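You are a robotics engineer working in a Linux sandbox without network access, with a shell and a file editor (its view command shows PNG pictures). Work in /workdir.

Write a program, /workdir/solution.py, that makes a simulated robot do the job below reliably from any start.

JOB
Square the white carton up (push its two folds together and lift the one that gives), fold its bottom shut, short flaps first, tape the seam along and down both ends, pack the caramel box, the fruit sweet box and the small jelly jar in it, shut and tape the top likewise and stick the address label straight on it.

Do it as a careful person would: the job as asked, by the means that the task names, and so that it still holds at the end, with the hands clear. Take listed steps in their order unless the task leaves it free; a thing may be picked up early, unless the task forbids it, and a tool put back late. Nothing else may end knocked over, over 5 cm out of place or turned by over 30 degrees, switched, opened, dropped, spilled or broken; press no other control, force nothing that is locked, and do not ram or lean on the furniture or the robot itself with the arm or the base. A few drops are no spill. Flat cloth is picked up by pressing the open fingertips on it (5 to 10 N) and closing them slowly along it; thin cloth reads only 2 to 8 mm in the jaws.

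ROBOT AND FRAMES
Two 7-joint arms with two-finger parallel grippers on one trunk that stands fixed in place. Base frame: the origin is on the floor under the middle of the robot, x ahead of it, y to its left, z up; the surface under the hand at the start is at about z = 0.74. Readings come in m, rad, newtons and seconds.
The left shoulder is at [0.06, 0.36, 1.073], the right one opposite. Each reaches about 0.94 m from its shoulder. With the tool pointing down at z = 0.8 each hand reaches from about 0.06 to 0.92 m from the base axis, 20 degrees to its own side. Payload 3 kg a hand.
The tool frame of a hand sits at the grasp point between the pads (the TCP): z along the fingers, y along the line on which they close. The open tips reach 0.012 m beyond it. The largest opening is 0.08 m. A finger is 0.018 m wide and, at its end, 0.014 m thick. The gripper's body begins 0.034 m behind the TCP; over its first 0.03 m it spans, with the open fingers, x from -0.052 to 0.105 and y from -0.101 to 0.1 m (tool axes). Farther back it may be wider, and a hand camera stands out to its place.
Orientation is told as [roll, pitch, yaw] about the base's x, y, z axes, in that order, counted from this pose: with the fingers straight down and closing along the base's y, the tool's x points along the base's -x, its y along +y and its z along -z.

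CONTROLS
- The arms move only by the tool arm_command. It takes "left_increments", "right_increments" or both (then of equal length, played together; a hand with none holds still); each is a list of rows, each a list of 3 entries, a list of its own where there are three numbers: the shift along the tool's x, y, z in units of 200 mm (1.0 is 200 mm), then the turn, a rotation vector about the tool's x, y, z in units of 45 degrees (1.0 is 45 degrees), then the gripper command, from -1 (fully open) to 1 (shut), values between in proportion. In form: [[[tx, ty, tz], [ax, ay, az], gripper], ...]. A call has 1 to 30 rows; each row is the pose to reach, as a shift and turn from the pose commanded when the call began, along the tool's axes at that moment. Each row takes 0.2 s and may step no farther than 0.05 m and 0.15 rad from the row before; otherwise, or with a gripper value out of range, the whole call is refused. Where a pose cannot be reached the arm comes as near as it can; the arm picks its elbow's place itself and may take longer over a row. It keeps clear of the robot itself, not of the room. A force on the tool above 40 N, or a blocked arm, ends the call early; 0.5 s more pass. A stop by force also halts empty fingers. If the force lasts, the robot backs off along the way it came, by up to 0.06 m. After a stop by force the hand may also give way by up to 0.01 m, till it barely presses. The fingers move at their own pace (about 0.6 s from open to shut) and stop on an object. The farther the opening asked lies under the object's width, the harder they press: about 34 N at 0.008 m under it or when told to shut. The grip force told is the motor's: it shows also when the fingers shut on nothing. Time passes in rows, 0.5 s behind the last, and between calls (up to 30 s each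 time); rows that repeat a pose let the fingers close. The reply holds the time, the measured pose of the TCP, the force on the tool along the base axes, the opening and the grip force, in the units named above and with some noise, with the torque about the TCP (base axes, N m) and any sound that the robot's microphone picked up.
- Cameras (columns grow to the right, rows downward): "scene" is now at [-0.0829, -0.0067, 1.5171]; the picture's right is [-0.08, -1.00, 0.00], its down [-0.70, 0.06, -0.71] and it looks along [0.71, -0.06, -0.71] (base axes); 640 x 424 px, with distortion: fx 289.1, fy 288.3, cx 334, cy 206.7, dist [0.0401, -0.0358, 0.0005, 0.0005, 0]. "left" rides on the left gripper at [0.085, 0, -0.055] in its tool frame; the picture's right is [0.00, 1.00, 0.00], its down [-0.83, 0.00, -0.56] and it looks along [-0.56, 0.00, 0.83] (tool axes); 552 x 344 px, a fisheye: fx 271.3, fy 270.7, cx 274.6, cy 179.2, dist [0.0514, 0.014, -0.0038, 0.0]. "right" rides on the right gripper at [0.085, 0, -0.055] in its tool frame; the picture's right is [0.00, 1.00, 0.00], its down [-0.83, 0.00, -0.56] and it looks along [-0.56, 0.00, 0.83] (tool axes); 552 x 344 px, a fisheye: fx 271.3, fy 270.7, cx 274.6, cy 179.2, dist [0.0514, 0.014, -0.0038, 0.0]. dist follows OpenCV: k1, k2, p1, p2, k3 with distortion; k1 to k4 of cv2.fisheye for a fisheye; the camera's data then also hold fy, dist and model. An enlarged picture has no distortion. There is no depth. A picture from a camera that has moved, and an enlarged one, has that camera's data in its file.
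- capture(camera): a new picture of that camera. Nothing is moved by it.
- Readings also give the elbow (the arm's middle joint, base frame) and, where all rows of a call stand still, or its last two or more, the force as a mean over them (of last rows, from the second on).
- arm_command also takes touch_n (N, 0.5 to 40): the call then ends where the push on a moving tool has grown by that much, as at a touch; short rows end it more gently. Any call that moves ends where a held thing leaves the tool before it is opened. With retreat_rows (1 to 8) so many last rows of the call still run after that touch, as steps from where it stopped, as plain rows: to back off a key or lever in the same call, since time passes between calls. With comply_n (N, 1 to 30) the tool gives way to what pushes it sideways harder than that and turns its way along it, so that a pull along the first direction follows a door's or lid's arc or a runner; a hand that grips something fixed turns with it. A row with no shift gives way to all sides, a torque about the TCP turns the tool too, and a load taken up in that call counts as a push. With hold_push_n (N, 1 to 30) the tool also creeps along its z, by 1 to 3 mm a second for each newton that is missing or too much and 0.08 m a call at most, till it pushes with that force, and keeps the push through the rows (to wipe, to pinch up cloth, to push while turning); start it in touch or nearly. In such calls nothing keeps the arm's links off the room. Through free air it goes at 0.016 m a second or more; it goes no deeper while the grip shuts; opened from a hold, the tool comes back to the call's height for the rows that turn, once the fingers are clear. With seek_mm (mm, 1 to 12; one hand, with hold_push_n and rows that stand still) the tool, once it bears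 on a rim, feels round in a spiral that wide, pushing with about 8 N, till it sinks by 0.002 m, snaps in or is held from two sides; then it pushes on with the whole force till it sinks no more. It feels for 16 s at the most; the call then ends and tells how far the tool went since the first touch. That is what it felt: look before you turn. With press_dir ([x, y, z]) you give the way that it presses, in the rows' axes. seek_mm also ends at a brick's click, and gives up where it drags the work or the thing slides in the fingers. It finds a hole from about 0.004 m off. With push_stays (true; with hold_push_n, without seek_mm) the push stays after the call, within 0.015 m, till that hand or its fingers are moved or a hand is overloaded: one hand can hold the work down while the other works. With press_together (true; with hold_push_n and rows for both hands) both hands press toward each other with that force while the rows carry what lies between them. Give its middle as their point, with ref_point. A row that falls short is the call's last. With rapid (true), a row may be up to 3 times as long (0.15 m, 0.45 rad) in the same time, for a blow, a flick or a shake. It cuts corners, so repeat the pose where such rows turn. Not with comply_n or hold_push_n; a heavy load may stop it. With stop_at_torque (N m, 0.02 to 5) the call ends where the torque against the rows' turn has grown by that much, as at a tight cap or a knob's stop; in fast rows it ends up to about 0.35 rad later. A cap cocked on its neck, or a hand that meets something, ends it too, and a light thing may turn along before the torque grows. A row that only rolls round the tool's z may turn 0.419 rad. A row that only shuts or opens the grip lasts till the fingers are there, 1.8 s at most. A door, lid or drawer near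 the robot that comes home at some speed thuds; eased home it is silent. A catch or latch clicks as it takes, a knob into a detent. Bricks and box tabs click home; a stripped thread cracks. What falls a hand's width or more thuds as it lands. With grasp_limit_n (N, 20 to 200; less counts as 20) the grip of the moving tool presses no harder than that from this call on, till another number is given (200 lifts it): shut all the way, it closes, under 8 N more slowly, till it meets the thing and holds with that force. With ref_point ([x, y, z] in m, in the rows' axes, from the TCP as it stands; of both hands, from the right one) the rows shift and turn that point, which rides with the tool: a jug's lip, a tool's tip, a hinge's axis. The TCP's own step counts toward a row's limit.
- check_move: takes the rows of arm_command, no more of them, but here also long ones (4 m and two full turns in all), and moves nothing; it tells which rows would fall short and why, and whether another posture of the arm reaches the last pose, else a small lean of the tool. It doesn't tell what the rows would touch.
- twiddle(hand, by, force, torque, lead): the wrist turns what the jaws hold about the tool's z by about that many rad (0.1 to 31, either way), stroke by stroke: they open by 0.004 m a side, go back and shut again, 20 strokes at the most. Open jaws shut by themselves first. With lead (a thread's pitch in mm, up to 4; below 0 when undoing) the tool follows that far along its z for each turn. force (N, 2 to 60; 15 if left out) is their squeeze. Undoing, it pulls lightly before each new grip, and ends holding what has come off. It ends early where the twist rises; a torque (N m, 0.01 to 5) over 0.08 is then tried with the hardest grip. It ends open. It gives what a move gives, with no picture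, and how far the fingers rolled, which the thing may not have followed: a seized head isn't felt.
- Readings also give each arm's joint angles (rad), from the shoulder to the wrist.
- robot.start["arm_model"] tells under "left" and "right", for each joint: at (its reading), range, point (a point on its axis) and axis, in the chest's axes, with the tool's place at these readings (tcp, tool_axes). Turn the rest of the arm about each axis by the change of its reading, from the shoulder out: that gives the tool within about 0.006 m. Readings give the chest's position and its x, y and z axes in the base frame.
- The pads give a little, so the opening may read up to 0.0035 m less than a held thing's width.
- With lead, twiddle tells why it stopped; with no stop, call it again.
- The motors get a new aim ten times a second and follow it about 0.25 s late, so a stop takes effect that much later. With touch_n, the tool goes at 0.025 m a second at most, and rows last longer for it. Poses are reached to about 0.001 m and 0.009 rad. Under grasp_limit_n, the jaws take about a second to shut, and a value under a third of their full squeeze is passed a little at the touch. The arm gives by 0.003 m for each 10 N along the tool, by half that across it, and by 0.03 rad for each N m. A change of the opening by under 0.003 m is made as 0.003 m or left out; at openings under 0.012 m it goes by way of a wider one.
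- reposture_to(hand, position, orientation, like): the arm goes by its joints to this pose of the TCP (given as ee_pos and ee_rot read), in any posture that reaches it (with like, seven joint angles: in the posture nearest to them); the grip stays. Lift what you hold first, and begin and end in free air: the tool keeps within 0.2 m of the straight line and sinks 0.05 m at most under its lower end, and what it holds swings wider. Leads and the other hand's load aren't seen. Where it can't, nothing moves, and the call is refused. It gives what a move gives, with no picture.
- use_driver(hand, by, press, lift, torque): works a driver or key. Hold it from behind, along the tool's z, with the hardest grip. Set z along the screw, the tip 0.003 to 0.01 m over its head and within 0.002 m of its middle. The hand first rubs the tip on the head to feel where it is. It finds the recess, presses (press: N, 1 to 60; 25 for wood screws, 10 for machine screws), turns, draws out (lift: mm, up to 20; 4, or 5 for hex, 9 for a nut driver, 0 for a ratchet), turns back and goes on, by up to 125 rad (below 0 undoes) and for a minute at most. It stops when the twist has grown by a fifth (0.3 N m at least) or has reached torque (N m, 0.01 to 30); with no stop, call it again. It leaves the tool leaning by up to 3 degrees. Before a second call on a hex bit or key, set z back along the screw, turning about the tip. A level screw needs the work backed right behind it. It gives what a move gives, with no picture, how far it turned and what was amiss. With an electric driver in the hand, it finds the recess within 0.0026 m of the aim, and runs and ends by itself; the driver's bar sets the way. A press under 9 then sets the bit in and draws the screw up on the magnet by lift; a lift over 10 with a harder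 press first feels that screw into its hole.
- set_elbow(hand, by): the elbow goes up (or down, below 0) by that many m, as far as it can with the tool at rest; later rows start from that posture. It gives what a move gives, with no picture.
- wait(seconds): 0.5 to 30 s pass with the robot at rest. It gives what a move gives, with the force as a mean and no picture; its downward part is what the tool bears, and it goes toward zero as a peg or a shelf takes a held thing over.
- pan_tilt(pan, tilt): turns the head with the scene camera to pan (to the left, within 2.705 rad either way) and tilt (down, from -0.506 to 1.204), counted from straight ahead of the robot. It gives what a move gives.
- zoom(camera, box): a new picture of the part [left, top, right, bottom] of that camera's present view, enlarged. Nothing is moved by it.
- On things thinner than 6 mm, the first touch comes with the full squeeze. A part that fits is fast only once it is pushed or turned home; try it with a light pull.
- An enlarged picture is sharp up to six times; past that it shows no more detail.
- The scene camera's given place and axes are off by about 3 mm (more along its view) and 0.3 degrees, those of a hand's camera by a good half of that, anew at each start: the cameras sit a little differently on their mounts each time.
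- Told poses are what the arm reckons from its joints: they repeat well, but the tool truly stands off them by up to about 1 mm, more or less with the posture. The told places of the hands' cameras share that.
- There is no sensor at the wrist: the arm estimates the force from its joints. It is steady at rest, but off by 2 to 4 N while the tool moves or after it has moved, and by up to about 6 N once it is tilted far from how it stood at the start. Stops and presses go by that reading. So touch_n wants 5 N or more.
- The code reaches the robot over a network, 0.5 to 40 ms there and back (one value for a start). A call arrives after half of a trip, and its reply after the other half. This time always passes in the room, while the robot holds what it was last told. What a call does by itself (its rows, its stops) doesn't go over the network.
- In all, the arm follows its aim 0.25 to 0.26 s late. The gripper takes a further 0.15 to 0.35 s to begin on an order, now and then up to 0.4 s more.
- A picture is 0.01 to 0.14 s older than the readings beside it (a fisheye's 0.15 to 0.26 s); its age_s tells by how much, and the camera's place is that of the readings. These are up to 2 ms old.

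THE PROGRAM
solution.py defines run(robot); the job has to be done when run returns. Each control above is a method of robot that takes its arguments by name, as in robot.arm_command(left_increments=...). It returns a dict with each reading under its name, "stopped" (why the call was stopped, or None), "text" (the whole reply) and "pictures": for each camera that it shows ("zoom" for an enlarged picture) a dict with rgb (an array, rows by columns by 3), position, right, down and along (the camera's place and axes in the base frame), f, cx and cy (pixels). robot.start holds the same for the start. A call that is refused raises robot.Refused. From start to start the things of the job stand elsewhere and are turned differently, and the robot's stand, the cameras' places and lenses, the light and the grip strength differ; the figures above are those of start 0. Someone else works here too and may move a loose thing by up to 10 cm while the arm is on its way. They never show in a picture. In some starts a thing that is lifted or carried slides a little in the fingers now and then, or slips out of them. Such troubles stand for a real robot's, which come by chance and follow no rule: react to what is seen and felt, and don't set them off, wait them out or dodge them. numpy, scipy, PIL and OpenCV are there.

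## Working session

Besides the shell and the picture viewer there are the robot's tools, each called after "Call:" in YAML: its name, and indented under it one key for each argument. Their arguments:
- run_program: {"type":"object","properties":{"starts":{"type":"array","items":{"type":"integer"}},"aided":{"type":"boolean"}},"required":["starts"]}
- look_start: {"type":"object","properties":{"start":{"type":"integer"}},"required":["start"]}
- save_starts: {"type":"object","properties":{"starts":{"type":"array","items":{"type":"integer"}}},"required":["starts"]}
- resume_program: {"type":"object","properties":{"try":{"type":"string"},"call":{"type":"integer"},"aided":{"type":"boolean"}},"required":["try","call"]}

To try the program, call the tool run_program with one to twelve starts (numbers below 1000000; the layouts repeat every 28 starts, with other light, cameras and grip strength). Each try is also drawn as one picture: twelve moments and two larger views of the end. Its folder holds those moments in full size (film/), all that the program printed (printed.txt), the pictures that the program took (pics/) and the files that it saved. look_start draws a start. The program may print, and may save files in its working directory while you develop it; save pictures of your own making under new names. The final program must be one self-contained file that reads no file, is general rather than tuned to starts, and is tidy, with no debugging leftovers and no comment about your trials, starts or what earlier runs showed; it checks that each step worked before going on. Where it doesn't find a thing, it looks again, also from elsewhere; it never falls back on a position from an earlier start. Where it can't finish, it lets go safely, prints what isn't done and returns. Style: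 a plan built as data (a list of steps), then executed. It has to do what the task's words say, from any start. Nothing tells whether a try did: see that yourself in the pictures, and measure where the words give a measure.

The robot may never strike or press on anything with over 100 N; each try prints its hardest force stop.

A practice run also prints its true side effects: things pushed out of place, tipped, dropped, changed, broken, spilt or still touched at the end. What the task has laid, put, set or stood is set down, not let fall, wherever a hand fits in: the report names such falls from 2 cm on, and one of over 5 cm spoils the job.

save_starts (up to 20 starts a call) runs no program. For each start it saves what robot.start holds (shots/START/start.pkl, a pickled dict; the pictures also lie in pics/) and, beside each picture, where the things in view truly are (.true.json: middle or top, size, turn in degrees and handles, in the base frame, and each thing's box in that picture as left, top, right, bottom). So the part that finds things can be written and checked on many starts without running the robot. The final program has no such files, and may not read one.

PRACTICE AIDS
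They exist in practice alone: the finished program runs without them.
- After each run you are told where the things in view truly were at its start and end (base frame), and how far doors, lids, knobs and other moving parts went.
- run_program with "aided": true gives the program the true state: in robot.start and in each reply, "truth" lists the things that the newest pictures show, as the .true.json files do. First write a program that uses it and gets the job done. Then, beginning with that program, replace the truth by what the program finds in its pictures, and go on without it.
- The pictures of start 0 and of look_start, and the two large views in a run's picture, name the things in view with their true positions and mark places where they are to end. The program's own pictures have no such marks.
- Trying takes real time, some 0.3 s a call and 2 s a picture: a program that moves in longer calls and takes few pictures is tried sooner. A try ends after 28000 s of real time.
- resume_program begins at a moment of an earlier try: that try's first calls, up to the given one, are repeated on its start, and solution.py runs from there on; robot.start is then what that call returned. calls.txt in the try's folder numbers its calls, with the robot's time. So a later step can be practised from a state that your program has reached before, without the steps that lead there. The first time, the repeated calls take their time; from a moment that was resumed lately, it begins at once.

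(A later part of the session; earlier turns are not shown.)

```bash
cd /workdir && ls -la src dev && wc -c src/*
```

```text
dev:
total 144
drwxr-xr-x  3 agent agent  4096 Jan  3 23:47 .
drwxr-xr-x 10 agent agent  4096 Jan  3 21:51 ..
-rw-r--r--  1 agent agent  6227 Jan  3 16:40 base.py
-rw-r--r--  1 agent agent  3902 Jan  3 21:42 chk.py
-rw-r--r--  1 agent agent  9922 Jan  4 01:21 dbg.py
-rw-r--r--  1 agent agent   515 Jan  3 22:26 e1.py
-rw-r--r--  1 agent agent  1428 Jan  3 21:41 e_long.py
-rw-r--r--  1 agent agent  1629 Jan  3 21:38 e_short.py
-rw-r--r--  1 agent agent  1003 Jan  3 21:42 e_short2.py
-rw-r--r--  1 agent agent   325 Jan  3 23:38 ed.py
-rw-r--r--  1 agent agent  2093 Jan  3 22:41 fake.py
-rw-r--r--  1 agent agent  2136 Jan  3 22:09 g0.py
-rw-r--r--  1 agent agent  3545 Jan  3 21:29 kin.py
-rw-r--r--  1 agent agent   667 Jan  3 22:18 l0.py
-rwxr-xr-x  1 agent agent   178 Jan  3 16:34 last.sh
-rw-r--r--  1 agent agent  1746 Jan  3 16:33 lay.py
-rw-r--r--  1 agent agent   627 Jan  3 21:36 lay2.py
-rw-r--r--  1 agent agent 12942 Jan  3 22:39 layouts.pkl
-rwxr-xr-x  1 agent agent   763 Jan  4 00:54 mk.sh
-rw-r--r--  1 agent agent   789 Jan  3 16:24 mont.py
-rw-r--r--  1 agent agent  1334 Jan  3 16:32 off.py
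-rw-r--r--  1 agent agent  1533 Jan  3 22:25 offl.py
drwxr-xr-x  2 agent agent  4096 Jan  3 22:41 src_old
-rw-r--r--  1 agent agent   814 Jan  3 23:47 st.py
-rw-r--r--  1 agent agent   569 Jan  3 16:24 summ.py
-rw-r--r--  1 agent agent  2141 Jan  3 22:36 t_feas.py
-rw-r--r--  1 agent agent  1891 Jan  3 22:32 t_lay.py
-rw-r--r--  1 agent agent   736 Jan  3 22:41 t_plan.py
-rw-r--r--  1 agent agent  1944 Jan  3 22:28 t_see.py
-rwxr-xr-x  1 agent agent   245 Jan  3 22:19 v.sh

src:
total 100
drwxr-xr-x  2 agent agent  4096 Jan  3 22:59 .
drwxr-xr-x 10 agent agent  4096 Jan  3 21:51 ..
-rw-r--r--  1 agent agent  3112 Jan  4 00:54 a_geom.py
-rw-r--r--  1 agent agent  5156 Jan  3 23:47 b_arm.py
-rw-r--r--  1 agent agent 11315 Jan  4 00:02 c_rig.py
-rw-r--r--  1 agent agent 10488 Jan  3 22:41 d_view.py
-rw-r--r--  1 agent agent  5349 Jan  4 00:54 d_wthings.py
-rw-r--r--  1 agent agent  9740 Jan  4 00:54 e_paths.py
-rw-r--r--  1 agent agent 10728 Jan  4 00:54 f_job.py
-rw-r--r--  1 agent agent 20206 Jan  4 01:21 g_steps.py
-rw-r--r--  1 agent agent  2118 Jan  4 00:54 h_plan.py
 3112 src/a_geom.py
 5156 src/b_arm.py
11315 src/c_rig.py
10488 src/d_view.py
 5349 src/d_wthings.py
 9740 src/e_paths.py
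10728 src/f_job.py
20206 src/g_steps.py
 2118 src/h_plan.py
78212 total
```

```bash
cd /workdir && cat src/a_geom.py src/b_arm.py src/c_rig.py
```

```text
from collections import Counter, namedtuple
from itertools import islice, product

import cv2
import numpy as np
from scipy import ndimage
from scipy.optimize import least_squares
from scipy.spatial.transform import Rotation

# ---------------------------------------------------------------- geometry

X, Y, Z = np.eye(3)
TABLE = 0.74
HANDS = ('left', 'right')
SIDE = {'left': -1, 'right': 1}
DOWN = np.diag([-1.0, 1.0, -1.0])


class Failed(Exception):
    """A step did not work."""


def vec(*a):
    return np.array(a, float)


def sin(deg):
    return np.sin(np.radians(deg))


def cos(deg):
    return np.cos(np.radians(deg))


def norm(v):
    return np.linalg.norm(v, axis=-1)


def unit(v):
    return v / norm(v)[..., None]


def heading(v):
    return np.degrees(np.arctan2(v[1], v[0]))


def wrap(deg, period=360):
    return (deg + period / 2) % period - period / 2


def turn(axis, deg):
    return Rotation.from_rotvec(axis * np.radians(deg)).as_matrix()


def axes(z, x):
    """The frame with this z axis whose x axis is nearest to x."""
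    z = unit(z)
    x = unit(x - z * (x @ z))
    return np.stack([x, np.cross(z, x), z], 1)


def steps(a, b, size):
    return np.linspace(a, b, int(np.ceil(abs(b - a) / size)) + 1)


class Pose:
    """Place and axes of a thing, or of a tool with the opening of its jaws."""

    def __init__(self, p, R, opening=0.0):
        self.p, self.R, self.opening = np.array(p, float), R, opening

    def __add__(self, shift):
        return Pose(self.p + shift, self.R, self.opening)

    def __sub__(self, shift):
        return Pose(self.p - shift, self.R, self.opening)

    def __matmul__(self, inner):
        return Pose(self.p + self.R @ inner.p, self.R @ inner.R, inner.opening)

    def inverse(self):
        return Pose(-self.p @ self.R, self.R.T)

    def at(self, *local):
        return self.p + self.R @ vec(*local)

    def jaws(self, opening):
        return Pose(self.p, self.R, opening)

    def turned(self, R, about):
        return Pose(about + R @ (self.p - about), R @ self.R, self.opening)


def laid(x, y, yaw):
    return Pose((x, y, TABLE), turn(Z, yaw))


def place_of(pose):
    return vec(*pose.p[:2], heading(pose.R[:, 0]))


def between(poses, step=0.03, angle=0.12):
    """Evenly spaced poses through the given ones, without the first."""
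    out = []
    for a, b in zip(poses, poses[1:]):
        rv = Rotation.from_matrix(a.R.T @ b.R).as_rotvec()
        n = int(max(1, np.ceil(norm(b.p - a.p) / step), np.ceil(norm(rv) / angle)))
        for k in np.arange(1, n + 1) / n:
            out.append(Pose(a.p + (b.p - a.p) * k, a.R @ Rotation.from_rotvec(rv * k).as_matrix(), b.opening))
    return out


class Box:
    """A block in the room: middle, axes and half sizes."""

    def __init__(self, c, R, half):
        self.c, self.R, self.half = np.array(c, float), R, np.array(half, float)

    def at(self, *local):
        return self.c + self.R @ vec(*local)

    def distance(self, points):
        d = np.abs((points - self.c) @ self.R) - self.half
        return norm(np.maximum(d, 0)) + np.minimum(d.max(-1), 0)


# ---------------------------------------------------------------- arm model
# The links are those of the right arm; the left arm is its mirror image.

LINKS = [(0, 0, 0), (0, 0, -1), (0, 0.316, 1), (0.0825, 0, 1), (-0.0825, 0.384, -1), (0, 0, 1), (0.088, 0, 1)]
Q_LOW = vec(-2.862, -1.728, -2.862, 0.47, -2.862, -0.576, -3.648)
Q_HIGH = vec(2.862, 1.728, 2.862, 3.037, 2.862, 3.124, 2.077)
Q_SIGN = vec(1, 1, 1, -1, 1, -1, 1)
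Q_ZERO = vec(0, 0, 0, 0, 0, np.pi, 0)
Q_EASY = vec(0.2, 0.3, 0.1, 1.9, 0.0, 1.1, -0.3)
SHOULDER = vec(0.06, -0.36, 1.0732)
FLIP = {'left': vec(1, -1, 1), 'right': vec(1, 1, 1)}

# Balls that cover the arm: link, middle in its frame, radius.
ARM_BALLS = [(0, 0, 0, -0.25, 0.1), (0, 0, 0, -0.13, 0.075), (0, 0, -0.06, 0, 0.065), (0, 0, 0.06, 0, 0.065),
             (2, 0, 0, -0.2, 0.065), (2, 0, 0, -0.1, 0.06), (2, 0.08, 0.06, 0, 0.06), (3, 0, 0, 0.06, 0.06),
             (3, 0, 0, 0, 0.06), (3, -0.08, 0.08, 0, 0.06), (4, 0, 0, -0.22, 0.06), (4, 0, 0.045, -0.17, 0.05),
             (4, 0, 0.08, -0.11, 0.035), (4, 0, 0.09, -0.06, 0.035), (4, 0, 0.07, 0, 0.056), (5, 0, 0, 0, 0.052),
             (5, 0.045, 0.02, 0, 0.055), (5, 0.088, 0.035, 0, 0.048), (5, 0.088, -0.01, 0, 0.05),
             (6, 0, 0, 0.075, 0.046), (6, 0.04, 0.04, 0.08, 0.03)]
HAND_BALLS = np.array(
    [(x, y, z, 0.016) for y in np.linspace(-0.086, 0.086, 7)
     for x, z in ((-0.008, -0.05), (0.008, -0.05), (-0.016, -0.085), (0.016, -0.085))]
    + [(0.085, 0, -0.057, 0.021), (0.055, 0, -0.08, 0.012), (-0.04, 0, -0.055, 0.015), (-0.04, 0, -0.075, 0.015)])
FOOT = 4        # the first balls stand on the trunk
WRIST = 14      # the first ball of the wrist
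FLANGE = 17     # the first ball that stays with the tool in any posture


def chain(Q):
    """Origins and axes of the seven links and the tool, for each row of joint angles."""
    n = len(Q)
    p, R = np.tile(SHOULDER, (n, 1)), np.tile(np.eye(3), (n, 1, 1))
    ps, Rs = [], []
    for (a, d, s), t in zip(LINKS, (Q_ZERO + Q_SIGN * Q).T):
        x, y, z = R[..., 0], R[..., 1], R[..., 2]
        if s:
            y, z = s * z, -s * y
        c, sn = np.cos(t)[:, None], np.sin(t)[:, None]
        p, R = p + a * x + d * z, np.stack([c * x + sn * y, c * y - sn * x, z], -1)
        ps.append(p)
        Rs.append(R)
    return np.stack(ps + [p + 0.207 * R[..., 2]], 1), np.stack(Rs + [R * vec(-1, -1, 1)], 1)


def tool_pose(hand, q):
    p, R = chain(q[None])
    f = FLIP[hand]
    return Pose(p[0, 7] * f, R[0, 7] * np.outer(f, f))


def jacobian(p, R):
    z = R[:, :7, :, 2] * Q_SIGN[:, None]
    return np.concatenate([np.cross(z, p[:, 7:] - p[:, :7]), 0.3 * z], 2)


def slack(Q):
    return np.minimum(Q - Q_LOW, Q_HIGH - Q).min(-1)


def solve(hand, pose, Q, rounds=6):
    """From each row of Q, the nearest joint angles that reach the pose, and by how much they miss."""
    f = FLIP[hand]
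    goal_p, goal_R = pose.p * f, pose.R * np.outer(f, f)
    for i in range(rounds + 1):
        p, R = chain(Q)
        twist = Rotation.from_matrix(goal_R @ R[:, 7].transpose(0, 2, 1)).as_rotvec()
        error = np.hstack([goal_p - p[:, 7], 0.3 * twist])
        if i == rounds or norm(error).max() < 2e-4:
            return Q, norm(error)
        Jt = jacobian(p, R)
        for _ in range(2):
            dq = (Jt @ np.linalg.solve(Jt.transpose(0, 2, 1) @ Jt + 1e-4 * np.eye(6), error[..., None]))[..., 0]
            stuck = ((Q <= Q_LOW) & (dq < 0)) | ((Q >= Q_HIGH) & (dq > 0))
            if not stuck.any():
                break
            Jt = Jt * ~stuck[..., None]
        Q = np.clip(Q + dq / np.maximum(1, np.abs(dq).max(1, keepdims=True) / 0.5), Q_LOW, Q_HIGH)


def follow(hand, poses, Q):
    """Joint angles along the poses from each row of Q, and the worst miss of each."""
    track, worst = [], np.zeros(len(Q))
    for pose in poses:
        Q, miss = solve(hand, pose, Q, 4)
        track.append(Q)
        worst = np.maximum(worst, miss)
    return np.stack(track, 1), worst


def stances(hand, pose, seeds):
    """Closely spaced joint angles that all put the tool at this pose."""
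    Q, miss = solve(hand, pose, seeds, 25)
    found = np.zeros((0, 7))
    for _ in range(12):
        known = len(found)
        for q in Q[miss < 5e-4]:
            if (norm(found - q) > 0.14).all():
                found = np.vstack([found, q])
        if len(found) == known:
            break
        idle = 0.18 * np.linalg.svd(jacobian(*chain(found[known:])))[0][..., 6]
        Q, miss = solve(hand, pose, np.clip(np.vstack([found[known:] + idle, found[known:] - idle]), Q_LOW, Q_HIGH))
    return found


def body(hand, Q, extra=()):
    """Middles and radii of the balls that cover arm and hand, and of more that ride on the tool."""
    p, R = chain(Q)
    on_tool = np.vstack([HAND_BALLS, *extra])
    balls = np.vstack([ARM_BALLS, np.insert(on_tool, 0, 7, axis=1)])
    link = balls[:, 0].astype(int)
    return (p[:, link] + np.einsum('nkij,kj->nki', R[:, link], balls[:, 1:4])) * FLIP[hand], balls[:, 4]


def finger_balls(opening):
    return [(0, s * (opening / 2 + y), z, r) for s in (-1, 1) for y, z, r in ((0.007, 0.002, 0.011), (0.013, -0.02, 0.014))]


# ---------------------------------------------------------------- moving the robot

Way = namedtuple('Way', 'cost index track opening')


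def other(hand):
    return HANDS[hand == 'left']


class Rig:
    """The robot, with what is known of the room round it."""

    def __init__(self, robot):
        self.robot = robot
        self.reading = robot.wait(seconds=0.5)
        self.opening = {h: self.width(h) for h in HANDS}
        self.load = {h: [] for h in HANDS}
        self.views = {}
        self.room = {'table': [Box((1.0, 0, TABLE), np.eye(3), (0.62, 1.5, 0.1))],
                     'stand': [Box((-0.15, 0, 1.0), np.eye(3), (0.15, 0.13, 0.62)),
                               Box((0, 0, TABLE - 0.1), np.eye(3), (0.18, 0.6, 0.1))]}
        self.random = np.random.default_rng(0)
        self.seeds = np.clip(self.random.normal(Q_EASY, 1.0, (70, 7)), Q_LOW, Q_HIGH)

    def joints(self, hand):
        return np.array(self.reading[hand + '_joint angles'])

    def pose(self, hand):
        R = Rotation.from_euler('xyz', self.reading[hand + '_ee_rot']).as_matrix() @ DOWN
        return Pose(self.reading[hand + '_ee_pos'], R, self.opening[hand])

    def force(self, hand):
        return np.array(self.reading[hand + '_ft_force'])

    def width(self, hand):
        return self.reading[hand + '_grip_width']

    def play(self, paths, **options):
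        """Runs the rows of one hand or both; tells whether they were stopped early."""
        count = max(map(len, paths.values()))
        for first in range(0, count, 30):
            rows = {}
            for hand, path in paths.items():
                now = self.pose(hand)
                part = [path[min(i, len(path) - 1)] for i in range(first, min(count, first + 30))]
                rows[hand + '_increments'] = [
                    [(now.R.T @ (to.p - now.p) / 0.2).tolist(),
                     (Rotation.from_matrix(now.R.T @ to.R).as_rotvec(degrees=True) / 45).tolist(),
                     float(np.clip(1 - to.opening / 0.04, -1, 1))] for to in part]
                self.opening[hand] = part[-1].opening
            self.reading = self.robot.arm_command(**rows, **options)
            if self.reading['stopped']:
                return True
        return False

    def move(self, hand, *poses, step=0.02, **options):
        return self.play({hand: between([self.pose(hand), *poses], step)}, **options)

    def move_both(self, goals, step=0.02, **options):
        return self.play({h: between([self.pose(h), goals[h]], step) for h in goals}, **options)

    def retrace(self, paths, count):
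        """Takes the hands back along their paths, by so many poses at most."""
        nearest = {hand: np.argmin([norm(pose.p - self.pose(hand).p) for pose in path]) for hand, path in paths.items()}
        self.play({hand: between([self.pose(hand), *path[nearest[hand]::-1][1:count]]) for hand, path in paths.items()})

    def jaws(self, hand, opening, **options):
        if opening != self.opening[hand]:
            self.play({hand: [self.pose(hand).jaws(opening)]}, **options)

    def fitted(self, hand, path, way):
        """The path, shifted along this way so that it begins level with the hand."""
        return [pose + way * ((self.pose(hand).p - path[0].p) @ way) for pose in path]

    def press(self, hand, path, way, force, **options):
        """Follows the path while pushing this way with this force."""
        return self.play({hand: path}, hold_push_n=force, press_dir=(way @ self.pose(hand).R).tolist(), **options)

    def balls(self, hand, Q, opening=None):
        fingers = finger_balls(self.opening[hand] if opening is None else opening)
        return body(hand, Q, fingers + self.load[hand])

    def gaps(self, points, ignore=()):
        """How far each point is from the nearest thing in the room."""
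        return np.min([box.distance(points) for name in self.room if name not in ignore for box in self.room[name]], 0)

    def clearance(self, hand, Q, ignore=(), opening=None):
        """For each row of joint angles, the least gap between this arm and anything else."""
        middles, radii = self.balls(hand, Q, opening)
        near = norm(middles[:, WRIST:, None] - middles[:, None, :FOOT + 1])
        gaps = [(self.gaps(middles[:, FOOT:], ignore) - radii[FOOT:]).min(1),
                (near - radii[WRIST:, None] - radii[:FOOT + 1]).min((1, 2)) - 0.02]
        if 'arm' not in ignore:
            theirs, sizes = self.balls(other(hand), self.joints(other(hand))[None])
            gaps.append((norm(middles[:, :, None] - theirs) - radii[:, None] - sizes).min((1, 2)) - 0.01)
        return np.min(gaps, 0)

    def ways(self, hand, paths, ignore=(), dislike=0.0):
        """Postures in which the arm can follow one of the paths, best first; later paths are disliked by so much each."""
        found = []
        for index, path in enumerate(paths):
            if dislike and found and found[0].cost < dislike * index + 0.1:
                break
            Q = stances(hand, path[0], np.vstack([self.joints(hand), self.seeds]))
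            if not len(Q):
                continue
            tracks, miss = follow(hand, path[:1] + between(path, 0.04, 0.15), Q)
            for track in tracks[miss < 1e-3]:
                middles, radii = body(hand, track)
                arm = self.gaps(middles[:, FOOT:FLANGE]) - radii[FOOT:FLANGE]
                links = arm[:, :WRIST - FOOT].min()
                if links > 0.012 and arm.min() > 0 and self.clearance(hand, track, ignore, path[0].opening).min() > 0:
                    moves = norm(np.diff(track, axis=0))
                    cost = (0.1 * norm(track - Q_EASY).mean() + 0.05 * (moves.sum() + norm(track[0] - self.joints(hand)))
                            + np.maximum(0, moves - 0.4).sum() + 3 * max(0, 0.3 - slack(track).min())
                            + 10 * max(0, 0.07 - links, 0.03 - arm.min()) + dislike * index)
                    found.append(Way(cost, index, track, path[0].opening))
            found.sort(key=lambda way: way.cost)
        return found

    def pairs(self, paths, ignore=()):
        """Ways for the left and the right arm that keep clear of each other, best first."""
        sides = []
        for hand in HANDS:
            ways = self.ways(hand, paths[hand], ['arm', *ignore])
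            ways = [way for index in range(len(paths[hand])) for way in [w for w in ways if w.index == index][:16:2]]
            sides.append([(way, *self.balls(hand, way.track[np.linspace(0, len(way.track) - 1, 20).astype(int)], way.opening))
                          for way in ways])
        for (left, a, a_size), (right, b, b_size) in sorted(product(*sides), key=lambda pair: pair[0][0].cost + pair[1][0].cost):
            if (norm(a[:, :, None] - b[:, None]) - a_size[:, None] - b_size).min() > 0.012:
                yield left, right

    def route(self, hand, goal):
        """Joint angles by way of which the arm gets to the goal through free air."""
        start = self.joints(hand)
        ends = self.clearance(hand, np.array([start, goal])) - 0.002

        def free(a, b):
            Q = np.linspace(a, b, int(np.abs(b - a).max() / 0.04) + 2)
            need = np.minimum(ends[0] + 0.04 * norm(Q - start), ends[1] + 0.04 * norm(Q - goal))
            return (self.clearance(hand, Q) > np.minimum(0.03, need)).all()

        if free(start, goal):
            return [goal]
        trees = [[[start]], [[goal]]]
        for i in range(600):
            share = self.random.uniform(-0.2, 1.2)
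            via = np.clip(self.random.normal(start + share * (goal - start), min(0.8, 0.15 + i / 200)), Q_LOW + 0.05, Q_HIGH - 0.05)
            if self.clearance(hand, via[None])[0] < 0.03:
                continue
            joined = []
            for tree in trees:
                nearest = sorted(tree[1:], key=lambda branch: norm(branch[-1] - via))[:2]
                branch = next((b for b in tree[:1] + nearest if free(b[-1], via)), None)
                if branch:
                    tree.append(branch + [via])
                    joined.append(branch)
            if len(joined) == 2:
                return joined[0][1:] + [via] + joined[1][::-1]
        return None

    def swing(self, hand, goal):
        start = self.joints(hand)
        for q in np.linspace(start, goal, int(np.abs(goal - start)[:6].max() / 0.7) + 2)[1:]:
            to = tool_pose(hand, q)
            self.reading = self.robot.reposture_to(
                hand=hand, position=to.p.tolist(), like=q.tolist(),
                orientation=Rotation.from_matrix(to.R @ DOWN).as_euler('xyz').tolist())
            if self.reading['stopped']:
                raise Failed('the %s arm met something' % hand)

    def travel(self, hand, goal):
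        """Takes the arm to these joint angles; tells whether it got there."""
        route = self.route(hand, goal)
        try:
            for q in route or []:
                self.swing(hand, q)
        except self.robot.Refused:
            return False
        return bool(route)

    def approach(self, hand, paths, ignore=(), dislike=0.0):
        """Takes the hand to the beginning of the path that suits the arm best, and tells which one that is."""
        for way in self.ways(hand, paths, ignore, dislike)[:12:2]:
            if self.travel(hand, way.track[0]):
                self.jaws(hand, way.opening)
                return way.index
        raise Failed('the %s arm finds no way there' % hand)

    def approach_both(self, paths, ignore=()):
        """Takes each hand to the beginning of one of its paths, and gives these paths."""
        for pair in islice(self.pairs(paths, ignore), 0, 20, 5):
            ways = dict(zip(HANDS, pair))
            order = sorted(HANDS, key=lambda h: -self.clearance(h, ways[h].track[:1], ignore)[0])
            if self.clearance(order[0], ways[order[0]].track[:1], ignore)[0] < 0:
                self.park(order[1])
            if all(self.travel(hand, ways[hand].track[0]) for hand in order):
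                chosen = {hand: paths[hand][ways[hand].index] for hand in HANDS}
                self.move_both({hand: chosen[hand][0] for hand in HANDS})
                return chosen
        raise Failed('the arms find no way there together')

    def park(self, *hands):
        for hand in hands:
            rest = Pose((0.3, -SIDE[hand] * 0.52, 1.15), DOWN, self.opening[hand])
            if norm(self.pose(hand).p - rest.p) > 0.02:
                self.approach(hand, [[rest], [rest + Z * 0.1 + Y * SIDE[hand] * 0.1]], dislike=2)

    def view(self, camera, around=None):
        """A new picture; an enlarged one if points are given that it should show."""
        (a, a_size), (b, b_size) = (self.balls(hand, self.joints(hand)[None]) for hand in HANDS)
        parts = np.vstack([a[0], b[0]]), np.hstack([a_size, b_size])
        if around is None:
            self.views[camera] = View(self.robot.capture(camera=camera)['pictures'][camera], *parts)
            return self.views[camera]
        height, width, _ = self.views[camera].rgb.shape
        x, y = self.views[camera].pixels(np.array(around))
        box = np.clip([x.min(), y.min(), x.max(), y.max()], 0, [width, height] * 2).astype(int)
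        return View(self.robot.zoom(camera=camera, box=box.tolist())['pictures']['zoom'], *parts)
```

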